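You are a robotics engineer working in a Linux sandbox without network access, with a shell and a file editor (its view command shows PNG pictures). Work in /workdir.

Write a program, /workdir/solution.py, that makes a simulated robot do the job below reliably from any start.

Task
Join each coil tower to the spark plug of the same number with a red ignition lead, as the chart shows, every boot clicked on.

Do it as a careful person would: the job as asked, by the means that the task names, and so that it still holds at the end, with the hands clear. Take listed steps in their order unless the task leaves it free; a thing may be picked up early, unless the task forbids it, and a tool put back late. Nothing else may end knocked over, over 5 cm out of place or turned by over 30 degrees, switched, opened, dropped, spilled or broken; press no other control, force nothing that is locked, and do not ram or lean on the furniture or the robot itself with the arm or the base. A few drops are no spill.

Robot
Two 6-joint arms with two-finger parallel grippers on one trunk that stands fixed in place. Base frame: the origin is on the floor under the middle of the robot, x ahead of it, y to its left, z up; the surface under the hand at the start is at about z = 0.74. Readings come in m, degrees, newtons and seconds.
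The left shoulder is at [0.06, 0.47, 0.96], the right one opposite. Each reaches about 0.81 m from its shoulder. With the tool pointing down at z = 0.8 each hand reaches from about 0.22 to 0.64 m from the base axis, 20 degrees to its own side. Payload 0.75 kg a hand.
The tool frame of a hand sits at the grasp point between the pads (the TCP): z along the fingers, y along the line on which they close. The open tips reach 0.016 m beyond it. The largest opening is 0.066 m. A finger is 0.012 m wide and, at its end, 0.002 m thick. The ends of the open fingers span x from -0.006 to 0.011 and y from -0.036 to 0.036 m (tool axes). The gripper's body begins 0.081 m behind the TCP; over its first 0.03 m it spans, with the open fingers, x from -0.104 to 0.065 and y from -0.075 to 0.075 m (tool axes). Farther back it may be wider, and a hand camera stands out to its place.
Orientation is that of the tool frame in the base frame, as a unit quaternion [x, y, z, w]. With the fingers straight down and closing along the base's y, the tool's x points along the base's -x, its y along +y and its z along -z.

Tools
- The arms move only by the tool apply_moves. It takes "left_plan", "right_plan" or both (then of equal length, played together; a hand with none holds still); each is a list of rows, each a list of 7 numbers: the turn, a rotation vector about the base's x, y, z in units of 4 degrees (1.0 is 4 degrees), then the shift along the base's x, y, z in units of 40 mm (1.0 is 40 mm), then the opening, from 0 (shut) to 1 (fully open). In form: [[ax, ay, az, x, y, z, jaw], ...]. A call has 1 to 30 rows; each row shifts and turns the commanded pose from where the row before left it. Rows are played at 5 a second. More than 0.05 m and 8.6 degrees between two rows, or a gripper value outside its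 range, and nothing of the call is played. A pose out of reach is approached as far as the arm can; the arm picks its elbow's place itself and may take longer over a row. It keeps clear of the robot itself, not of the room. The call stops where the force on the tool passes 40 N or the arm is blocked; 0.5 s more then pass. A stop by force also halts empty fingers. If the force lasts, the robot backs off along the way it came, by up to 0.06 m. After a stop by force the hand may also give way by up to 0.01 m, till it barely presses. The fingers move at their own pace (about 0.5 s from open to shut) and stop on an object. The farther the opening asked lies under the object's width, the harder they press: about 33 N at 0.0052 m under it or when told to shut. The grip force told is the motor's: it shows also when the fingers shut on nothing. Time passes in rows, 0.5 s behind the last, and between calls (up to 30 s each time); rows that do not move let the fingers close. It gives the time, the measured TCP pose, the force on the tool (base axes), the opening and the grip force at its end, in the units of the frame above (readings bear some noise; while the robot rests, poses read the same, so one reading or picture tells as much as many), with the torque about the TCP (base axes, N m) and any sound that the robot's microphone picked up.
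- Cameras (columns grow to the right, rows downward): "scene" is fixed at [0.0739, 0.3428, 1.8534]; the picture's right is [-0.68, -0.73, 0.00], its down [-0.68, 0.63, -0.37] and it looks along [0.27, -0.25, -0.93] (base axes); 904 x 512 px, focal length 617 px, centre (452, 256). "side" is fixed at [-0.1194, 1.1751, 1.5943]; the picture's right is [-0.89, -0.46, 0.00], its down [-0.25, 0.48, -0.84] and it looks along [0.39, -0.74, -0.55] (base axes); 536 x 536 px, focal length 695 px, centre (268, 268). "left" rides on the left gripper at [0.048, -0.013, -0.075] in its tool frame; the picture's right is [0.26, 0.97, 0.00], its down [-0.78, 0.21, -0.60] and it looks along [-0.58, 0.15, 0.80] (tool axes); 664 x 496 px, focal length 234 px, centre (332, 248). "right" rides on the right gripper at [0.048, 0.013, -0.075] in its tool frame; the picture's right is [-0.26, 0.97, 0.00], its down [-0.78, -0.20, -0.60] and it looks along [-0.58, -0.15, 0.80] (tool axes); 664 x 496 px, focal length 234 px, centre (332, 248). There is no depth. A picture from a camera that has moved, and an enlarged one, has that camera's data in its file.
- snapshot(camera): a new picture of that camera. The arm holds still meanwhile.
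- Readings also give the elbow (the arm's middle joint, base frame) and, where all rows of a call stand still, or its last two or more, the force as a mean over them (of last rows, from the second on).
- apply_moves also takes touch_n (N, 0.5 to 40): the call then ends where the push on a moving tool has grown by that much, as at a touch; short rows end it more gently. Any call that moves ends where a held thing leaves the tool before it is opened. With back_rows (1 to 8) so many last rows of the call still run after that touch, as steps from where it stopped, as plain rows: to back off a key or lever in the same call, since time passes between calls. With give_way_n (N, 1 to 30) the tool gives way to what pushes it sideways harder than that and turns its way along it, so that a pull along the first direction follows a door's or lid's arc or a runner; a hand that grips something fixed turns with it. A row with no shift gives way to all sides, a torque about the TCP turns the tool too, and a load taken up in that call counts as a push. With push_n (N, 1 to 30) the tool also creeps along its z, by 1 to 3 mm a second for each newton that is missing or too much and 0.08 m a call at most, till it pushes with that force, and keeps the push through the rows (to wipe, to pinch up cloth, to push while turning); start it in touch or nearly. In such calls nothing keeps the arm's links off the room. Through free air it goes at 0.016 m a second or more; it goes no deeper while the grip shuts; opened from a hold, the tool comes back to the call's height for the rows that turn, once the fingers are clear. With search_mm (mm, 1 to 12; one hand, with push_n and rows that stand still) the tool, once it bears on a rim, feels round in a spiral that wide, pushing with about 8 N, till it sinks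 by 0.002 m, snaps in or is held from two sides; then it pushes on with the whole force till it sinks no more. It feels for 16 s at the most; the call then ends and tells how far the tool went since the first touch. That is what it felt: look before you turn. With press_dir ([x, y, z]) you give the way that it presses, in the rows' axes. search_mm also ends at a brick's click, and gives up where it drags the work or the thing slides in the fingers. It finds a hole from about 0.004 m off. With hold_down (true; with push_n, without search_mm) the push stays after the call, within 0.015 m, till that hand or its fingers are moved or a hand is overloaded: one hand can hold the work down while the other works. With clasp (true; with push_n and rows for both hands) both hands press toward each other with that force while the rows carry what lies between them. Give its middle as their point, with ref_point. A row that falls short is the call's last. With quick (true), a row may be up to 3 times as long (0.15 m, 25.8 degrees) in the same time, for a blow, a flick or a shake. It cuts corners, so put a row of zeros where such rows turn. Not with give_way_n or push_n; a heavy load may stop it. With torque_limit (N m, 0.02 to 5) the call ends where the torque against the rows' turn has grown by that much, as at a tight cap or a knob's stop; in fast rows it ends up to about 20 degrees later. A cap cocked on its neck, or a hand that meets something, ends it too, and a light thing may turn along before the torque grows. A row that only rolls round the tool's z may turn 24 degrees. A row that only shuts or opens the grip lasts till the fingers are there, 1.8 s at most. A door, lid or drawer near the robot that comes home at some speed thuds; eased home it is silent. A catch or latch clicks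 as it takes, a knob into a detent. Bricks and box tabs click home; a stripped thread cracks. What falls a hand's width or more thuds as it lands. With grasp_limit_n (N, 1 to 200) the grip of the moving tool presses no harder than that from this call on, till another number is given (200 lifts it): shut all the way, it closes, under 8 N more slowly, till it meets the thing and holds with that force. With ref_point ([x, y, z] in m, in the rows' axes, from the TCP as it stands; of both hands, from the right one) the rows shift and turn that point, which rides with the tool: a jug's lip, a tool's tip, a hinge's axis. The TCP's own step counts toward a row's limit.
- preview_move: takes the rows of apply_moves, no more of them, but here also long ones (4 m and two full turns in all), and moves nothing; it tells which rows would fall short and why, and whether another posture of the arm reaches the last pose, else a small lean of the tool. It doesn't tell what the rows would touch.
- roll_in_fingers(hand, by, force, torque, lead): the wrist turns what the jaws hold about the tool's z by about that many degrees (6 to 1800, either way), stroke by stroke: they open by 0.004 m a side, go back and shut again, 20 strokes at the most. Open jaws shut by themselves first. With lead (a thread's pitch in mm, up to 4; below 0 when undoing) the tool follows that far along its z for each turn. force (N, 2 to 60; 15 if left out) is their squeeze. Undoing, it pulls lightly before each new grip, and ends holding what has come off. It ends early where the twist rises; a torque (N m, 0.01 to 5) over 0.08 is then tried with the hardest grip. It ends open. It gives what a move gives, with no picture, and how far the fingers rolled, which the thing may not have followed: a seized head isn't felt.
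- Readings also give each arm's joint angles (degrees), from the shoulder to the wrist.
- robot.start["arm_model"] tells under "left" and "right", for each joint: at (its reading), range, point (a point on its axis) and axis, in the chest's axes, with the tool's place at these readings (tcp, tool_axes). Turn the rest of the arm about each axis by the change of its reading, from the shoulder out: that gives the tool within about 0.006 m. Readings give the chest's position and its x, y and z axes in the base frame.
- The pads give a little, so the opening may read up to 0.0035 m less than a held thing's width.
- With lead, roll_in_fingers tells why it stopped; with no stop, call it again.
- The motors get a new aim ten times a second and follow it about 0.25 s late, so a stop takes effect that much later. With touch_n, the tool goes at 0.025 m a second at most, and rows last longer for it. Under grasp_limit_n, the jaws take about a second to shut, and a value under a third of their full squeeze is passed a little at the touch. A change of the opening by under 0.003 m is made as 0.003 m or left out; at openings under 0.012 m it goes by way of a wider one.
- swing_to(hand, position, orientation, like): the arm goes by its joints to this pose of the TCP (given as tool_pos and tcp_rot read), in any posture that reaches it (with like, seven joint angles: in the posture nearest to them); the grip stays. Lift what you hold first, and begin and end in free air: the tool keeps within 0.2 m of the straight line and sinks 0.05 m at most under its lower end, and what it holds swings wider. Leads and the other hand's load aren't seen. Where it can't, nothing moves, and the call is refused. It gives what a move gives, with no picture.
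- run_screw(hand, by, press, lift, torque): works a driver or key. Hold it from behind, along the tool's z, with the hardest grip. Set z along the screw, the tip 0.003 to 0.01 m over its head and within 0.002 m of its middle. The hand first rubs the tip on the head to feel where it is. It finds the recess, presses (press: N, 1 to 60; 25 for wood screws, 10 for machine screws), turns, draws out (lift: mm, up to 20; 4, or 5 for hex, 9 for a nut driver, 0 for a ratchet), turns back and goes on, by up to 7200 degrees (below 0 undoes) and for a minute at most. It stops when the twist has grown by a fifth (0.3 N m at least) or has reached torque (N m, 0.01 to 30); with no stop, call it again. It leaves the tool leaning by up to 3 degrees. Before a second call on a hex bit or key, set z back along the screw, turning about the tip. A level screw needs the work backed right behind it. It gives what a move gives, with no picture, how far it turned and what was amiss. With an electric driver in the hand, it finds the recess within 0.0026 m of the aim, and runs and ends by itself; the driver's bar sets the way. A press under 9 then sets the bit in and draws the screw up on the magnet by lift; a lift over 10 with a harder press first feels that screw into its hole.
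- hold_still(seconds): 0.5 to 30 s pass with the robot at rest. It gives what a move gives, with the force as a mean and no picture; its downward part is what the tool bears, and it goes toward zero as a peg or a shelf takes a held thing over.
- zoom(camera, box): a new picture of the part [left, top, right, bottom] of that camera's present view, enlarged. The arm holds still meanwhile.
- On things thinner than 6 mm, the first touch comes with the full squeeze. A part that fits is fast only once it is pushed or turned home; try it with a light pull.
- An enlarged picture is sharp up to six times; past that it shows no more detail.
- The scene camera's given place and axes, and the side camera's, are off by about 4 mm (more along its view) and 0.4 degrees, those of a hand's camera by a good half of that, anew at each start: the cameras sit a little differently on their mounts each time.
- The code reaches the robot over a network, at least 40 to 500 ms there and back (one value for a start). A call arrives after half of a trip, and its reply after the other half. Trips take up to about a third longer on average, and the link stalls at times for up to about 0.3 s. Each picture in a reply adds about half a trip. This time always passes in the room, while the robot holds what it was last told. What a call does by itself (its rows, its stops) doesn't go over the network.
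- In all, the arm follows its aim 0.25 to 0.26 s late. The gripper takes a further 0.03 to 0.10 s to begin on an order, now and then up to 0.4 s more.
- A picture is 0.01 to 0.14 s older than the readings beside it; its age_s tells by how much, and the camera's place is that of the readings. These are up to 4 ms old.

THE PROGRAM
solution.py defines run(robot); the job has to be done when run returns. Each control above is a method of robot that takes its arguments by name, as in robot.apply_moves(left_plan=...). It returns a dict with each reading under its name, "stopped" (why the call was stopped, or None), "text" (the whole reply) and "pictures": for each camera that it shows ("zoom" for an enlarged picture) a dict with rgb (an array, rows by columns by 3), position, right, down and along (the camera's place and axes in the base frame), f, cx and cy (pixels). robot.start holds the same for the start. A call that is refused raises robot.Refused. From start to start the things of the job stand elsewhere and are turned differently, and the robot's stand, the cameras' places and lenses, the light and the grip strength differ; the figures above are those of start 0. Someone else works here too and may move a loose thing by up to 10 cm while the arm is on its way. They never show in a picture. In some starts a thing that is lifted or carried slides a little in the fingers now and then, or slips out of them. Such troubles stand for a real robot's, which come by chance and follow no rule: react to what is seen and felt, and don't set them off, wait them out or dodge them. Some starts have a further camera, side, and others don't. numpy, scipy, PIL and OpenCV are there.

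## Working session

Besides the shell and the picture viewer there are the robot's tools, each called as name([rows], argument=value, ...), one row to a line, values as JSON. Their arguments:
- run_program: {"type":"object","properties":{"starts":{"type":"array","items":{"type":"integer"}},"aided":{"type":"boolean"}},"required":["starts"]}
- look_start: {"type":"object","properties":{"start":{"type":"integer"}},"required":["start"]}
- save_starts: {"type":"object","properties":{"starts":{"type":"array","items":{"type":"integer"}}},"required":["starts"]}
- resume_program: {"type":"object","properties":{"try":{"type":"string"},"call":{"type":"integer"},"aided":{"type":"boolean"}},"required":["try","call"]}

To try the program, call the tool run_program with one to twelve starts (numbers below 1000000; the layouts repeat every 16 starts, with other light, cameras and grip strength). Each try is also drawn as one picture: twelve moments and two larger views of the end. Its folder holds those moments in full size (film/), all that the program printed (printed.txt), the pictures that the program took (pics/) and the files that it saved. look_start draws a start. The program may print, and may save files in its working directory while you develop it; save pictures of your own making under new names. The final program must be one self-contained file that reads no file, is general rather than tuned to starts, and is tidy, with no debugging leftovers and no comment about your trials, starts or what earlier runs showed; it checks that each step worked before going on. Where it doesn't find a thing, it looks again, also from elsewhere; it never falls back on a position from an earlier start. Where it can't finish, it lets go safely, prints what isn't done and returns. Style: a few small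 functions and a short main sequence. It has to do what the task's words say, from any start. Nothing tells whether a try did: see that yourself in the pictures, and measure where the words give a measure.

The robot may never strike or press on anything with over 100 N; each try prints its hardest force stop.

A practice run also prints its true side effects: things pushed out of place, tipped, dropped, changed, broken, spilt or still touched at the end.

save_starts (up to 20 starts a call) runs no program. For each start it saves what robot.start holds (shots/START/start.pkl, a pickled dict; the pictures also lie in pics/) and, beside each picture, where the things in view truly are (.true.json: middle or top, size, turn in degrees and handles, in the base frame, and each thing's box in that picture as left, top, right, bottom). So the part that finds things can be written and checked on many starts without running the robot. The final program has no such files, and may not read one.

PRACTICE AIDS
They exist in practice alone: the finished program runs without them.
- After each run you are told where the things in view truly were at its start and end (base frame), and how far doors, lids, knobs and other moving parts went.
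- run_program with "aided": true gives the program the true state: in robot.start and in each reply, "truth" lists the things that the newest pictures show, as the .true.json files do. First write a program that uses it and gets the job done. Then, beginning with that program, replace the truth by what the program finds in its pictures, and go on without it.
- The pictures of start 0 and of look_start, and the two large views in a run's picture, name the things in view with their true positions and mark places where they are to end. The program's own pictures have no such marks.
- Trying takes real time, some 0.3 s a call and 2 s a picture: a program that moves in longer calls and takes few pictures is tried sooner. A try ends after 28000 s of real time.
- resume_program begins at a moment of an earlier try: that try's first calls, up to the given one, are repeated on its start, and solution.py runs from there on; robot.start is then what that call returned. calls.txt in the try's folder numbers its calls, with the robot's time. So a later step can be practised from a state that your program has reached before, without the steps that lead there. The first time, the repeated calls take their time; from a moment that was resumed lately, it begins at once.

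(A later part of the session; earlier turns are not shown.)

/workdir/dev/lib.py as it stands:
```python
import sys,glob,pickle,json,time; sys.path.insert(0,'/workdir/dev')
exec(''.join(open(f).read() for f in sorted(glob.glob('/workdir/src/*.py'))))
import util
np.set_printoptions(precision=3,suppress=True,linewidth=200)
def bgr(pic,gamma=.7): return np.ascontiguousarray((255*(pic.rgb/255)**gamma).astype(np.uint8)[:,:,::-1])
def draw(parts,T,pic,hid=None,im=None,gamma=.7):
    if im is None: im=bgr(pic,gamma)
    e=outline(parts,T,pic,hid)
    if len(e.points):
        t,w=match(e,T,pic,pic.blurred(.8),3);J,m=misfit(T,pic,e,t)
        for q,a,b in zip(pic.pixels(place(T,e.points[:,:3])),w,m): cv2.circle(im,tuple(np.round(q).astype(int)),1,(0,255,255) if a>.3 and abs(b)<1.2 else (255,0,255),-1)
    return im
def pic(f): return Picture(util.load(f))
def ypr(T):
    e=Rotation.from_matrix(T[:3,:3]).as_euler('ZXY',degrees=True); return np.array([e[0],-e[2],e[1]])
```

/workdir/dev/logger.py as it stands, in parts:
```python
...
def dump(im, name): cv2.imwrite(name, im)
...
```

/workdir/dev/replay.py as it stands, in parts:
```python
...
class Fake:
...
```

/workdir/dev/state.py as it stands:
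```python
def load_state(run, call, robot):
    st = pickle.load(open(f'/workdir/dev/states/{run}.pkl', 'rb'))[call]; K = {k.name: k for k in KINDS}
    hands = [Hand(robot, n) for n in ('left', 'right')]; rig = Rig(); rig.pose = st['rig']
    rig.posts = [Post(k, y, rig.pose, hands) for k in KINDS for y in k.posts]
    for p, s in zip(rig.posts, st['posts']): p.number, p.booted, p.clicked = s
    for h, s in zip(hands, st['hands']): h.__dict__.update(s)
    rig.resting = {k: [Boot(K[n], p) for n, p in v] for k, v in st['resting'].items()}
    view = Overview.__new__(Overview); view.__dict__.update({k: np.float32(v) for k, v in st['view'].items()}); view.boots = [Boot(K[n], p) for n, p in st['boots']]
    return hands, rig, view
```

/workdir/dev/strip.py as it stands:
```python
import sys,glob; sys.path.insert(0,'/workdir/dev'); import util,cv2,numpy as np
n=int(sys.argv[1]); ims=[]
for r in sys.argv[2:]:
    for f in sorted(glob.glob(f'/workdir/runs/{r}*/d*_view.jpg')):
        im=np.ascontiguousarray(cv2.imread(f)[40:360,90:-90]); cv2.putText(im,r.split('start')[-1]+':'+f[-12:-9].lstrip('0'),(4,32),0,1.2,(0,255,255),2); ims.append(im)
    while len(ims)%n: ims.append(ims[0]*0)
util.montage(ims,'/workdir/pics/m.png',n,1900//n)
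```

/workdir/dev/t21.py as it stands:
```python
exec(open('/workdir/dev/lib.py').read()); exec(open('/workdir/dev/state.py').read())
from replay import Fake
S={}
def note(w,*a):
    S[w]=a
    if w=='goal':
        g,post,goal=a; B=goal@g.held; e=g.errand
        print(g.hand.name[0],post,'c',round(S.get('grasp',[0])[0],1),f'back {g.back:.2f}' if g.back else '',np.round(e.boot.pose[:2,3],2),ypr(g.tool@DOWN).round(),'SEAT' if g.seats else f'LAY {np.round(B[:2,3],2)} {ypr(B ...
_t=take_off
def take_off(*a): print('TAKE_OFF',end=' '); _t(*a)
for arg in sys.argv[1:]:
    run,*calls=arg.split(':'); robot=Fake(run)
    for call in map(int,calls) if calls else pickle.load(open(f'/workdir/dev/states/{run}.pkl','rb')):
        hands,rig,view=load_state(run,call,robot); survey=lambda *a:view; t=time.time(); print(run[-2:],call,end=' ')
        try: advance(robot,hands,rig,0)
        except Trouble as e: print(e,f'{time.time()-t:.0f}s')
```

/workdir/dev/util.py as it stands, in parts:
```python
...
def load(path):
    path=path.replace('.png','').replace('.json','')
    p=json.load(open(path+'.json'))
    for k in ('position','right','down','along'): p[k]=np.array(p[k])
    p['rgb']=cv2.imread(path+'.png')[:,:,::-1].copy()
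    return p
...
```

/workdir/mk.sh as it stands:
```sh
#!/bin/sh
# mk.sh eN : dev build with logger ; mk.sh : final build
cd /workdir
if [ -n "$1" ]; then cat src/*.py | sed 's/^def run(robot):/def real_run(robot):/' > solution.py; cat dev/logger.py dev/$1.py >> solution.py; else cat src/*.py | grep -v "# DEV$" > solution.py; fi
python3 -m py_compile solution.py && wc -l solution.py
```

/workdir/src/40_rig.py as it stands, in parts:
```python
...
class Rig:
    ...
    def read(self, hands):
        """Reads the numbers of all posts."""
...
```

```bash
cd /workdir && sed -i 's/try: advance(robot,hands,rig,0)/try: advance(robot,hands,rig,int(os.environ.get("IDLE",0)))/; s/^from replay import Fake/from replay import Fake; import os/' dev/t21.py && IDLE=1 python3 dev/t21.py 028_start68:131:153:175:229 && IDLE=2 python3 dev/t21.py 028_start68:131:153:175:229; python3 dev/t21.py 028_start71; python3 dev/strip.py 6 028_start71
```

```text
68 131 l plug 4 c 1.5  [0.33 0.08] [-60.  22.  -0.] LAY [ 0.42 -0.01] -15   1s
68 153 l plug 4 c 1.5  [0.38 0.08] [-38.  22.   0.] LAY [ 0.42 -0.01] -15   1s
68 175 l plug 4 c 1.5  [0.38 0.09] [-38.  22.   0.] LAY [ 0.42 -0.06] -30   1s
68 229 l plug 4 c 1.5  [0.41 0.13] [-38.  22.   0.] LAY [ 0.42 -0.06] -30   1s
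68 131 l plug 4 c 1.9  [0.33 0.08] [-60.  22.  -0.] LAY [ 0.42 -0.01] -15   1s
68 153 r plug 4 c 1.5  [0.38 0.08] [-38.  22.  33.] SEAT   1s
68 175 r plug 4 c 1.6  [0.38 0.09] [-38.  22.  33.] SEAT   1s
68 229 l plug 4 c 2.0  [0.41 0.13] [-38.  22.   0.] LAY [ 0.42 -0.07] -30   1s
71 44 l plug 4 c 1.1  [0.55 0.23] [-30.  22.   0.] LAY [ 0.42 -0.04] -30   2s
71 67 l plug 1 c 0.8  [0.42 0.18] [-30.  22.   0.] SEAT   2s
71 114 l tower 1 c 0.9  [0.42 0.18] [45. 22.  0.] SEAT   1s
71 131 l tower 1 c 0.7  [0.42 0.18] [45. 22.  0.] SEAT   1s
71 148 l tower 1 c 0.5  [0.42 0.18] [45. 22.  0.] SEAT   1s
71 188 l tower 4 c 0.0  [0.39 0.19] [38. 22.  0.] SEAT   1s
71 228 r plug 4 c 0.0  [ 0.42 -0.03] [-22.  22.   0.] SEAT   1s
71 253 r plug 4 c 0.4  [ 0.36 -0.24] [-67.  22.   0.] SEAT   1s
71 298 r tower 3 c 1.4  [ 0.42 -0.27] [-38.  22.  10.] LAY [ 0.4  -0.01] 15 wish [ 0.4  -0.02]  1s
71 344 r tower 3 c 2.7  [ 0.42 -0.26] [-60. -15.  10.] LAY [ 0.47 -0.46] -45   1s
71 367 r tower 3 c 1.1  [ 0.49 -0.42] [-38.  22.   0.] LAY [ 0.5  -0.45] -0 wish [ 0.49 -0.36]  1s
71 391 r tower 3 c 0.0  [ 0.39 -0.37] [-67.  22.   0.] SEAT   1s
71 436 r tower 2 c 1.3  [ 0.55 -0.31] [-0. 22. 10.] LAY [0.37 0.05] 45 wish [0.4  0.02]  1s
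71 479 r tower 2 c 0.5  [ 0.39 -0.25] [-67.  22.  10.] SEAT   0s
71 512 TAKE_OFF r plug 2 c 0.5  [ 0.48 -0.12] [ 0. 22. -0.] LAY [ 0.42 -0.48] -45 wish [ 0.41 -0.48]  0s
71 544 TAKE_OFF r plug 2 c 0.5  [ 0.48 -0.12] [ 0. 22. -0.] LAY [ 0.42 -0.48] -45 wish [ 0.41 -0.48]  0s
71 576 TAKE_OFF r plug 2 c 0.5  [ 0.48 -0.12] [ 0. 22. -0.] LAY [ 0.42 -0.48] -45 wish [ 0.41 -0.48]  0s
71 606 TAKE_OFF r plug 2 c 0.5  [ 0.48 -0.12] [ 0. 22. -0.] LAY [ 0.42 -0.48] -45 wish [ 0.41 -0.48]  0s
71 621 TAKE_OFF r plug 2 c 0.5  [ 0.48 -0.12] [ 0. 22. -0.] LAY [ 0.42 -0.48] -45 wish [ 0.41 -0.48]  0s
71 636 TAKE_OFF r plug 2 c 0.5  [ 0.48 -0.12] [ 0. 22. -0.] LAY [ 0.42 -0.48] -45 wish [ 0.41 -0.48]  0s
71 666 TAKE_OFF r plug 2 c 0.5  [ 0.48 -0.12] [ 0. 22. -0.] LAY [ 0.42 -0.48] -45 wish [ 0.41 -0.48]  0s
71 699 TAKE_OFF r plug 2 c 0.5  [ 0.48 -0.12] [ 0. 22. -0.] LAY [ 0.42 -0.48] -45 wish [ 0.41 -0.48]  0s
71 721 r tower 2 c 1.1  [ 0.44 -0.41] [-45.  22.   0.] LAY [ 0.46 -0.33] 15 wish [ 0.44 -0.35]  0s
```

View /workdir/pics/m.png

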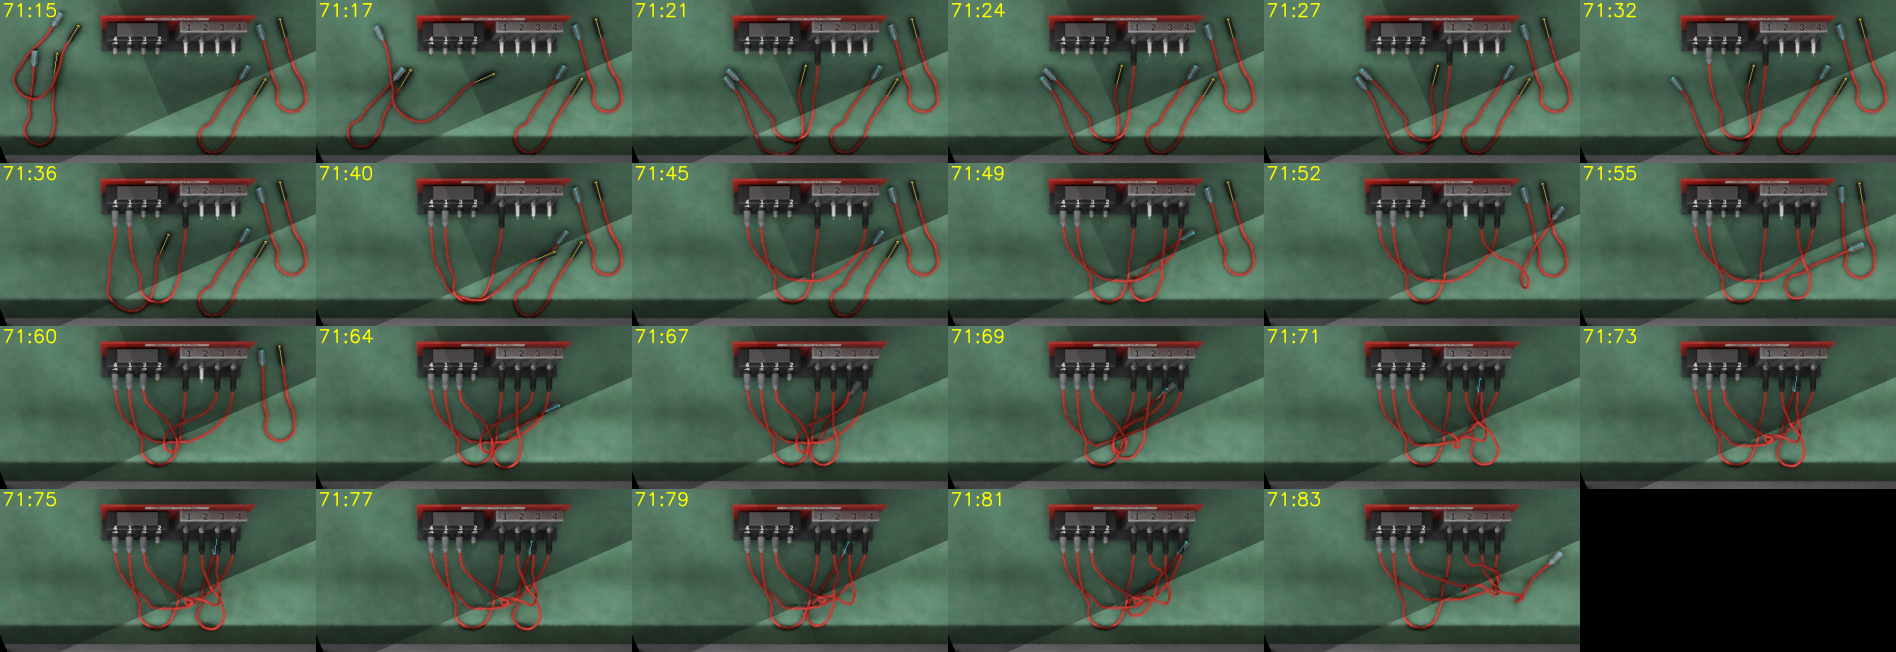

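```bash
cd /workdir && cat > dev/index.py <<'E'
import pickle,glob,os
idx={}
for f in sorted(glob.glob('/workdir/dev/states/0*.pkl')):
    run=os.path.basename(f)[:-4]; log,_=pickle.load(open(f'/workdir/runs/{run}/log.pkl','rb'))
    for k,st in pickle.load(open(f,'rb')).items():
        c=max(i for i in range(st['call']) if log[i][0]=='apply_moves'); r=log[c][2]
        idx[run,k]=(c+1,list(r['left_tool_pos'])+list(r['right_tool_pos']),r['time_s'])
pickle.dump(idx,open('/workdir/dev/states/index.pkl','wb'))
import sys
for a in sys.argv[1:]: run,k=a.split(':'); print(a,'-> call',idx[run,int(k)][0])
E
python3 dev/index.py 028_start79:387 028_start71:512 028_start68:131 028_start74:308
cat > dev/res.py <<'E'
exec(open('/workdir/dev/full.py').read()); exec(open('/workdir/dev/state.py').read())
_experiment = experiment
def experiment(robot):
    global Hand, Rig
    import sys; sys.path.insert(0, '/workdir/dev'); from replay import Fake
    now = robot.start; key = np.r_[now['left_tool_pos'], now['right_tool_pos'], now['time_s'] / 1e4]
    idx = pickle.load(open('/workdir/dev/states/index.pkl', 'rb'))
    run, call = min(idx, key=lambda k: norm(np.r_[idx[k][1], idx[k][2] / 1e4] - key)); print('resumed', run, call)
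    robot.start = Fake(run).start
    hands, rig, _ = load_state(run, call, robot)
    for h in hands: h.reply = now
    Hand, Rig = (lambda r, n: hands[n == 'right']), (lambda: rig)
    _experiment(robot)
E
./mk.sh res
```

```text
028_start79:387 -> call 372
028_start71:512 -> call 497
028_start68:131 -> call 126
028_start74:308 -> call 293
1382 solution.py
```

resume_program(try="028_start79", call=372)

```text
start 79: the program ran to its end; ended at 2456 s after 1227 calls; force stops 1, the hardest at 40 N; side effects: none; picture: runs/030_start79/film.png
truly, at the start (base frame, m): red ignition lead middle [0.353, 0.311, 0.75]; grey coil boot middle [0.454, 0.409, 0.751], turned 144.0 degrees; black plug boot middle [0.473, 0.383, 0.749], turned 116.0 degrees; red ignition lead middle [0.349, 0.254, 0.746]; grey coil boot middle [0.462, 0.16, 0.75], turned -142.0 degrees; black plug boot middle [0.409, 0.117, 0.749], turned -144.0 degrees; red ignition lead middle [0.34, -0.178, 0.744]; grey coil boot middle [0.486, -0.136, 0.75], turned -86.0 degrees; black plug boot middle [0.483, -0.201, 0.749], turned -86.0 degrees; red ignition lead middle [0.345, -0.467, 0.744]; grey coil boot middle [0.453, -0.361, 0.75], turned -57.0 degrees; black plug boot middle [0.481, -0.419, 0.749], turned -57.0 degrees
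truly, at the end (base frame, m): red ignition lead middle [0.374, 0.003, 0.767]; grey coil boot middle [0.507, 0.095, 0.79], turned -88.0 degrees; black plug boot middle [0.51, -0.065, 0.79], turned 87.0 degrees; red ignition lead middle [0.411, -0.045, 0.779]; grey coil boot middle [0.506, 0.134, 0.79], turned -86.0 degrees; black plug boot middle [0.51, -0.2, 0.79], turned -89.0 degrees; red ignition lead middle [0.405, -0.066, 0.769]; grey coil boot middle [0.507, 0.055, 0.789], turned -89.0 degrees; black plug boot middle [0.51, -0.155, 0.79], turned -90.0 degrees; red ignition lead middle [0.366, -0.056, 0.788]; grey coil boot middle [0.507, 0.015, 0.79], turned -90.0 degrees; black plug boot middle [0.51, -0.11, 0.79], turned -90.0 degrees
resumed 028_start79 387
views 42 snaps 6 | the boot does not lie right in the fingers | the grasp failed | TAKE_OFF plug 2 | the boot does not come off plug 2 | the boot lies out of the hand's way | the grasp failed | TAKE_OFF plug 2 | TAKE_OFF tower 1 | the lead is caught | the left hand falls short | STOP 1110 stopped in row 2 (right hand): the arm was blocked | All four leads are clicked on.
snap at 28 26 20 20 28 20 | held by tail 0
```

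```bash
cd /workdir; grep -v "^  push\|^sight\|^$\|^down\|^aim\|^held\|^lying\|^lifted\|^partner" runs/030_start79/trace.txt | sed 's/ call .*//; s/  */ /g; s/VIEW /\n/; s/grasp //; s/ wish[^]]*]/ W/' | tr '\n' '~' | sed 's/~~/\n/g; s/~/ | /g' | cut -c1-190; python3 dev/strip.py 7 030_start79
```

```text
 | 1 | TAKE_OFF tower 1 | l tower 1 c 0 W [0.53 0.1 ] [ 0. 22. 0.] LAY [0.47 0.42] 45.0 | the left hand falls short
3 | l plug 1 c 1.7 W [0.47 0.11] [30. 22. 0.] LAY [ 0.45 -0.04] -30.0
5 | l tower 1 c 0.5 [0.44 0.14] [38. 22. 0.] SEAT | STOP 82 stopped in row 3 (left hand): the held thing left the tool; the commanded pose is now the measured one | stopped in row 3 (left ha
7 | l tower 1 c 0.5 [0.43 0.15] [52. 22. 0.] SEAT | STOP 103 stopped in row 4 (left hand): the held thing left the tool; the commanded pose is now the measured one | stopped in row 4 (left h
9 | l tower 1 c 0.1 [0.44 0.14] [38. 22. 0.] SEAT | STOP 124 stopped in row 3 (left hand): the held thing left the tool; the commanded pose is now the measured one | stopped in row 3 (left h
11 | l tower 1 c 0.0 [0.44 0.14] [38. 22. 0.] SEAT | STOP 145 stopped in row 3 (left hand): the held thing left the tool; the commanded pose is now the measured one | stopped in row 3 (left 
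13 | l plug 1 c 2.1 W [0.49 0.03] [-0. 30. 10.] LAY [ 0.45 -0.04] -30.0
15 | l plug 1 c 1.1 W [0.47 0.03] [ 8. 30. 0.] LAY [ 0.45 -0.03] -15.0
17 | r plug 2 c -0.6 [ 0.51 -0.4 ] [30. 10. 0.] SEAT
21 | TAKE_OFF plug 2 | r plug 2 c -0.6 W [ 0.54 -0.11] [ 0. 22. 0.] LAY [ 0.47 -0.46] -45.0 | the boot does not come off plug 2
23 | TAKE_OFF plug 2 | r plug 2 c -0.6 W [ 0.54 -0.11] [ 0. 22. 0.] LAY [ 0.47 -0.46] -45.0
25 | r plug 1 c 0.4 [0.49 0.04] [ 8. 30. 0.] SEAT | STOP 357 stopped in row 2 (right hand): the held thing left the tool; the commanded pose is now the measured one | stopped in row 2 (right
27 | r plug 1 c 0.6 [0.48 0.04] [ 8. 30. 0.] SEAT | STOP 390 stopped in row 6 (right hand): the held thing left the tool; the commanded pose is now the measured one | stopped in row 6 (right
29 | l plug 1 c 1.8 W [0.47 0.03] [15. 22. 0.] LAY [ 0.45 -0.04] -30.0
31 | l plug 1 c 2.7 W [0.46 0.05] [15. 22. 0.] LAY [ 0.45 -0.03] -15.0 | the failed
33 | r plug 1 c 2.2 W [0.44 0.05] [15. 22. 10.] LAY [ 0.47 -0.04] -15.0 | STOP 457 stopped in row 6 (right hand): the force on the tool passed its limit at 40 N (the readings are from after 
35 | l plug 1 c 2.2 W [0.46 0.05] [22. 30. 0.] LAY [ 0.45 -0.04] -30.0 | STOP 486 stopped in row 7 (left hand): the held thing left the tool; the commanded pose is now the measured one | sto
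37 | l plug 1 c 1.6 W [0.45 0.05] [22. 30. 0.] LAY [ 0.45 -0.03] -15.0
39 | l plug 1 c 1.9 W [0.43 0.07] [38. 22. 0.] LAY [ 0.45 -0.03] -15.0 | STOP 535 stopped in row 3 (left hand): the held thing left the tool; the commanded pose is now the measured one | sto
41 | l plug 1 c 2.3 W [0.43 0.09] [-135. -15. 0.] LAY [ 0.44 -0.03] -15.0 | STOP 561 stopped in row 7 (left hand): the held thing left the tool; the commanded pose is now the measured one | 
43 | r tower 2 c 2.0 W [ 0.32 -0.19] [68. -0. 0.] LAY [ 0.44 -0.04] 30.0
45 | r tower 2 c 1.4 W [ 0.44 -0.04] [ 38. 22. -10.] LAY [0.47 0.02] 30.0
47 | r plug 2 c -0.7 [ 0.41 -0.32] [-52. 10. 0.] SEAT
51 | r tower 2 c 0.1 [ 0.48 -0.01] [15. 22. 0.] SEAT | the boot does not lie right in the fingers
55 | l tower 2 c 2.9 W [0.43 0.07] [45. 22. 0.] LAY [0.41 0.17] 15.0 | the failed
58 | TAKE_OFF plug 2 | r plug 2 c 2.9 W [ 0.54 -0.11] [ 0. 22. 0.] LAY [ 0.47 -0.46] -45.0 | the boot does not come off plug 2
60 | r tower 2 c 0.3 [0.44 0.05] [ 30. 30. -10.] SEAT | the boot lies out of the hand's way
63 | r tower 2 c 0.4 [0.44 0.05] [30. 30. 10.] SEAT | the failed
66 | TAKE_OFF plug 2 | r plug 2 c 1.4 W [ 0.54 -0.11] [ 0. 22. 0.] LAY [ 0.47 -0.46] -45.0
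68 | l plug 1 c 2.0 W [0.42 0.08] [38. 22. 0.] LAY [ 0.45 -0.04] -30.0
70 | l plug 1 c 2.2 W [0.41 0.09] [45. 22. 0.] LAY [ 0.45 -0.04] -30.0
72 | l plug 1 c 2.0 W [0.41 0.07] [30. 22. 0.] LAY [ 0.45 -0.03] -15.0
74 | l plug 1 c 2.0 W [0.41 0.07] [30. 22. 0.] LAY [ 0.45 -0.03] -30.0
76 | l tower 1 c 0.7 [0.24 0.12] [82. 10. 22.] SEAT
80 | TAKE_OFF tower 1 | l tower 1 c 0.7 W [0.53 0.1 ] [ 0. 22. 0.] LAY [0.47 0.42] 45.0 | the lead is caught
82 | l plug 1 c 1.1 W [0.34 0.17] [75. 22. 0.] LAY [ 0.45 -0.04] -30.0 | the left hand falls short
83 | l plug 1 c 1.5 W [0.34 0.17] [75. 22. 0.] LAY [ 0.45 -0.04] -30.0
85 | l tower 1 c -0.1 [0.32 0.23] [75. 22. 0.] SEAT
89 | r plug 1 c 0.1 [ 0.43 -0.01] [-22. 22. 0.] SEAT | STOP 1110 stopped in row 2 (right hand): the arm was blocked; the commanded pose is now the measured one
94 | r tower 2 c 1.1 W [ 0.41 -0.18] [38. 22. 0.] LAY [0.4 0.05] 45.0
96 | r plug 2 c 0.0 [ 0.43 -0.34] [-45. 22. 0.] SEAT
100 | l tower 2 c 1.0 [0.33 0.04] [60. 22. 0.] SEAT | All four leads are clicked on. | 
```

View /workdir/pics/m.png

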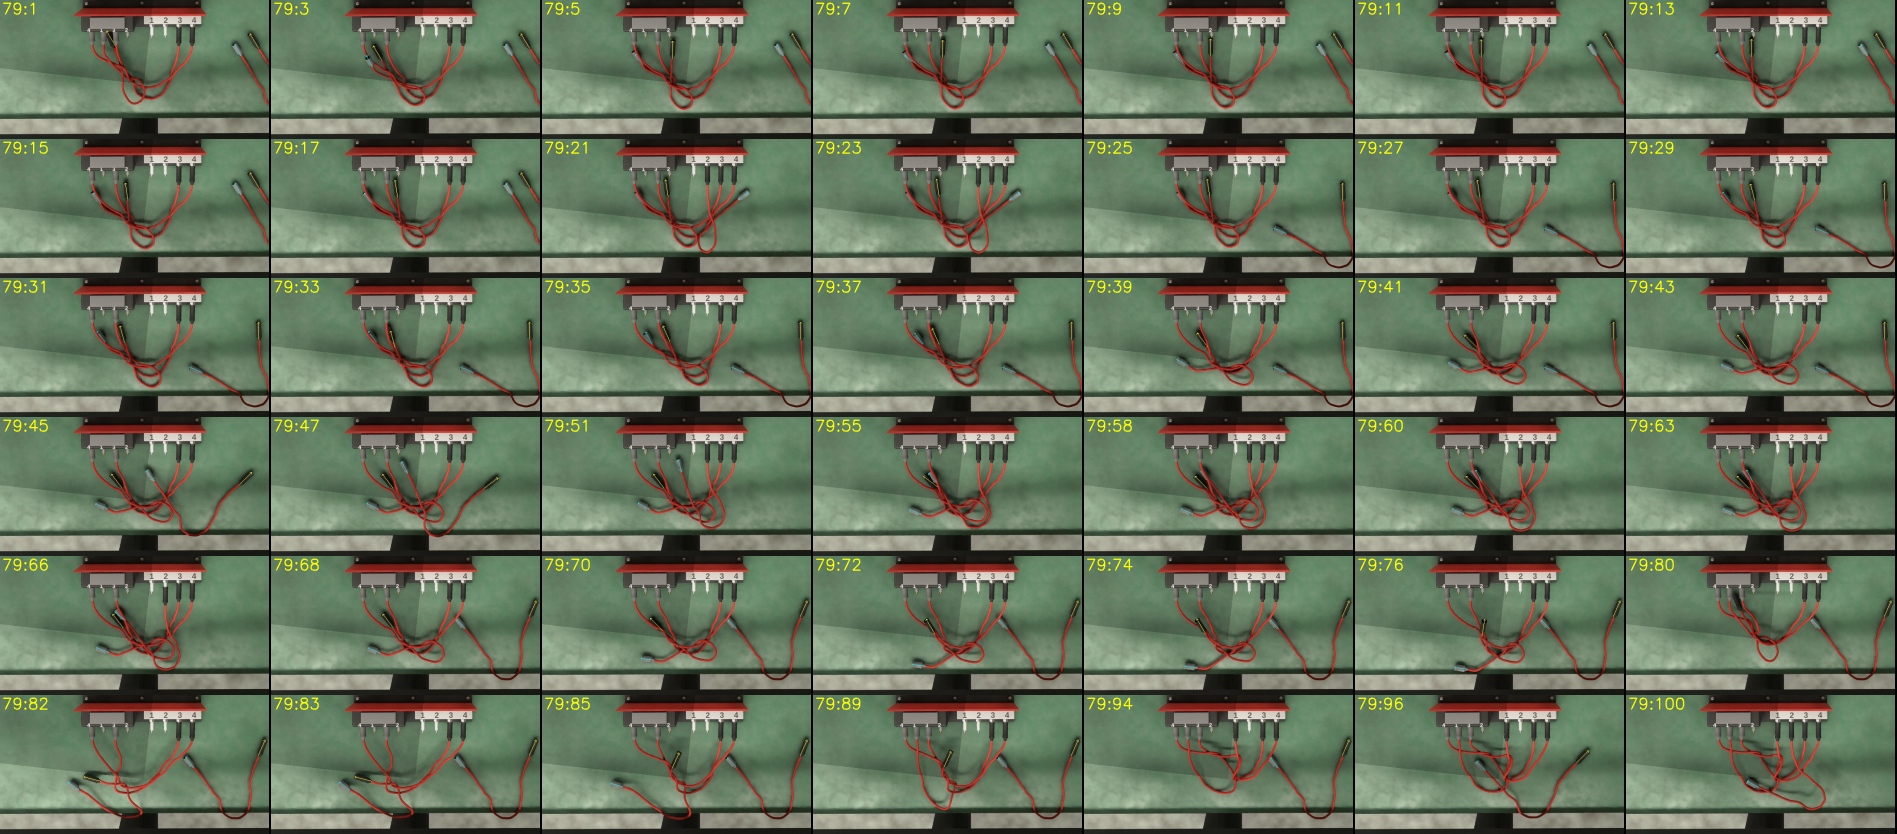

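```bash
cd /workdir && grep -A16 "^TAKE_OFF" runs/030_start79/trace.txt | grep "push\|TAKE\|short\|caught\|come off" | awk '/TAKE/{print;next} /push/{printf "%s%s %s | ", ($3==-4?"call "$2": ":""), $3, substr($0,index($0,"["),6) " " $(NF) ; next} {print}'; echo; grep -A1 "^VIEW 21 \|^VIEW 23 \|^VIEW 58 " runs/030_start79/trace.txt | cut -c1-150; cat dev/calls.py; python3 dev/calls.py 030_start79 20 40 | cut -c1-200
```

```text
TAKE_OFF tower 1
call 22: -4 [20.7  0.0187 | -7 [20.8  0.0187 | -10 [20.7  0.0187 | -13 [20.6  0.0187 | -16 [20.6  0.0187 | -19 [20.4  0.0187 | -22 [20.3  0.0187 | -25 [19.7  0.0187 | -28 [18.1  0.0187 | -31 [ 2.9  pop | -34 [-49.5 0.0187 | the left hand falls short
TAKE_OFF plug 2
call 262: -4 [30.9  0.0168 | -7 [30.8  0.0168 | -10 [30.8  0.0168 | -13 [30.8  0.0168 | -16 [30.8  0.0168 | -19 [30.7  0.0168 | -22 [30.7  0.0168 | -25 [30.6  0.0168 | -28 [30.4  0.0168 | -31 [29.2  0.0168 | -34 [26.9  0.0168 | -37 [24.5  0.0168 | the boot does not come off plug 2
TAKE_OFF plug 2
call 300: -4 [30.1  0.0168 | -7 [30.1  0.0168 | -10 [30.1  0.0168 | -13 [30.1  0.0168 | -16 [30.   0.0168 | -19 [30.   0.0168 | -22 [30.   0.0168 | -25 [30.   0.0168 | -28 [29.9  0.0168 | -31 [23.1  0.0168 | -34 [-43.4 pop | TAKE_OFF plug 2
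call 723: -4 [30.7  0.0168 | -7 [30.7  0.0168 | -10 [30.6  0.0168 | -13 [30.4  0.0168 | -16 [30.4  0.0168 | -19 [30.2  0.0168 | -22 [30.2  0.0168 | -25 [30.1  0.0168 | -28 [29.5  0.0168 | -31 [26.9  0.0168 | -34 [24.9  0.0168 | -37 [22.1  0.0168 | the boot does not come off plug 2
TAKE_OFF plug 2
call 782: -4 [29.4  0.0168 | -7 [29.4  0.0168 | -10 [29.3  0.0168 | -13 [28.9  0.0168 | -16 [27.7  0.0168 | -19 [27.2  0.0168 | -22 [26.2  0.0168 | -25 [16.3  pop | -28 [-43.3 0.0168 | TAKE_OFF tower 1
call 979: -4 [20.7  0.0199 | -7 [20.7  0.0199 | -10 [20.6  0.0197 | -13 [20.6  0.0197 | -16 [20.4  0.0197 | -19 [20.3  0.0197 | -22 [20.2  0.0197 | -25 [18.9  0.0197 | -28 [17.8  0.0197 | -31 [-26.1 pop | the lead is caught

VIEW 21 call 255 t None t1.00 p0.89 t1.00 p0.99 views 6 chk +1.00 +1.00 +1.00 +1.00 +1.00
partner 22 [45.7] totals [41.3  0. ] len 0.456
--
VIEW 23 call 293 t None t1.00 p0.86 t1.00 p0.92 views 6 chk +1.00 +1.00 +1.00 +1.00 +1.00
partner 24 [46.] totals [41.1  0. ] len 0.456
--
VIEW 58 call 716 t None t1.00 p0.93 t1.00 p0.93 views 6 chk +1.00 +1.00 +1.00 +1.00 +1.00
partner 59 [4.1] totals [1.7 0. ] len 0.504
exec(open('/workdir/dev/lib.py').read())
run=glob.glob(f'/workdir/runs/{sys.argv[1]}*')[0]; log,st=pickle.load(open(run+'/log.pkl','rb'))
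for i in range(int(sys.argv[2]),min(len(log),int(sys.argv[3]))+1):
    n,kw,r=log[i-1]
    if n!='apply_moves': print(i,n); continue
    h='left' if 'left_plan' in kw else 'right'; T=frame(r[h+'_tool_pos'],Rotation.from_quat(r[h+'_tcp_rot']).as_matrix())
    print(i,h[0],r['time_s'],len(kw[h+'_plan']),T[:3,3],ypr(T@DOWN).round(),'w',r[h+'_gripper_width'],'F',r[h+'_force'],kw.get('push_n',''),r['stopped'] or '',r.get('heard') or '')
20 l 609.0 1 [0.506 0.093 0.8  ] [-0. 22. -2.] w 0.0298 F [-5.9, 4.5, 1.5]   
21 l 610.2 1 [0.507 0.092 0.8  ] [-1. 22. -2.] w 0.0187 F [-3.1, 2.4, 0.8]   
22 l 611.4 2 [0.506 0.092 0.8  ] [-0. 23. -2.] w 0.0187 F [-3.1, 5.0, 2.5]   
23 l 612.5 2 [0.506 0.091 0.8  ] [-0. 23. -2.] w 0.0187 F [5.7, -2.4, 6.3]   
24 l 613.7 2 [0.506 0.091 0.8  ] [-0. 23. -2.] w 0.0187 F [4.3, 3.4, 1.4]   
25 l 614.9 2 [0.506 0.091 0.8  ] [-0. 23. -2.] w 0.0187 F [5.6, 4.8, 1.8]   
26 l 616.1 2 [0.506 0.091 0.8  ] [-0. 23. -2.] w 0.0187 F [11.3, 2.0, 5.9]   
27 l 617.3 2 [0.506 0.091 0.8  ] [-1. 23. -2.] w 0.0187 F [14.1, 2.3, 5.1]   
28 l 618.5 2 [0.506 0.091 0.8  ] [-0. 23. -2.] w 0.0187 F [18.8, 0.8, 5.3]   
29 l 619.7 2 [0.505 0.091 0.8  ] [-0. 23. -2.] w 0.0187 F [18.8, 1.9, 7.3]   
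30 l 620.9 2 [0.504 0.091 0.8  ] [-1. 23. -2.] w 0.0187 F [20.8, -0.4, 7.5]   
31 l 622.2 2 [0.489 0.088 0.795] [-1. 21. -1.] w 0.0187 F [10.0, 6.4, 10.4]   pop
32 l 623.6 3 [0.436 0.066 0.775] [-4. 18.  0.] w 0.0187 F [7.0, -4.7, 0.6]   
33 l 625.8 7 [0.447 0.066 0.78 ] [-5. 20. -0.] w 0.0187 F [-16.9, 1.3, 0.3]   
34 l 626.9 2 [0.467 0.093 0.79 ] [-0. 22. -1.] w 0.0187 F [4.4, -6.6, -0.4]   
35 l 628.4 3 [0.437 0.1   0.795] [ 0. 23. -1.] w 0.0187 F [7.5, -5.2, -0.4]   
36 l 629.3 1 [0.438 0.098 0.795] [ 0. 23. -2.] w 0.0187 F [4.1, -0.7, 0.6]   
37 l 631.2 5 [0.438 0.099 0.777] [-0. 24. -2.] w 0.0187 F [2.2, 0.5, 5.4]   
38 l 633.6 8 [0.438 0.099 0.777] [-0. 24. -2.] w 0.0187 F [3.3, 0.2, 3.7] 2  
39 l 635.0 1 [0.439 0.099 0.777] [-0. 24. -2.] w 0.0293 F [-0.2, -0.2, 0.5]   
40 l 636.9 5 [0.413 0.098 0.802] [ 0. 22. -1.] w 0.0298 F [3.8, -4.7, -3.4]   
```

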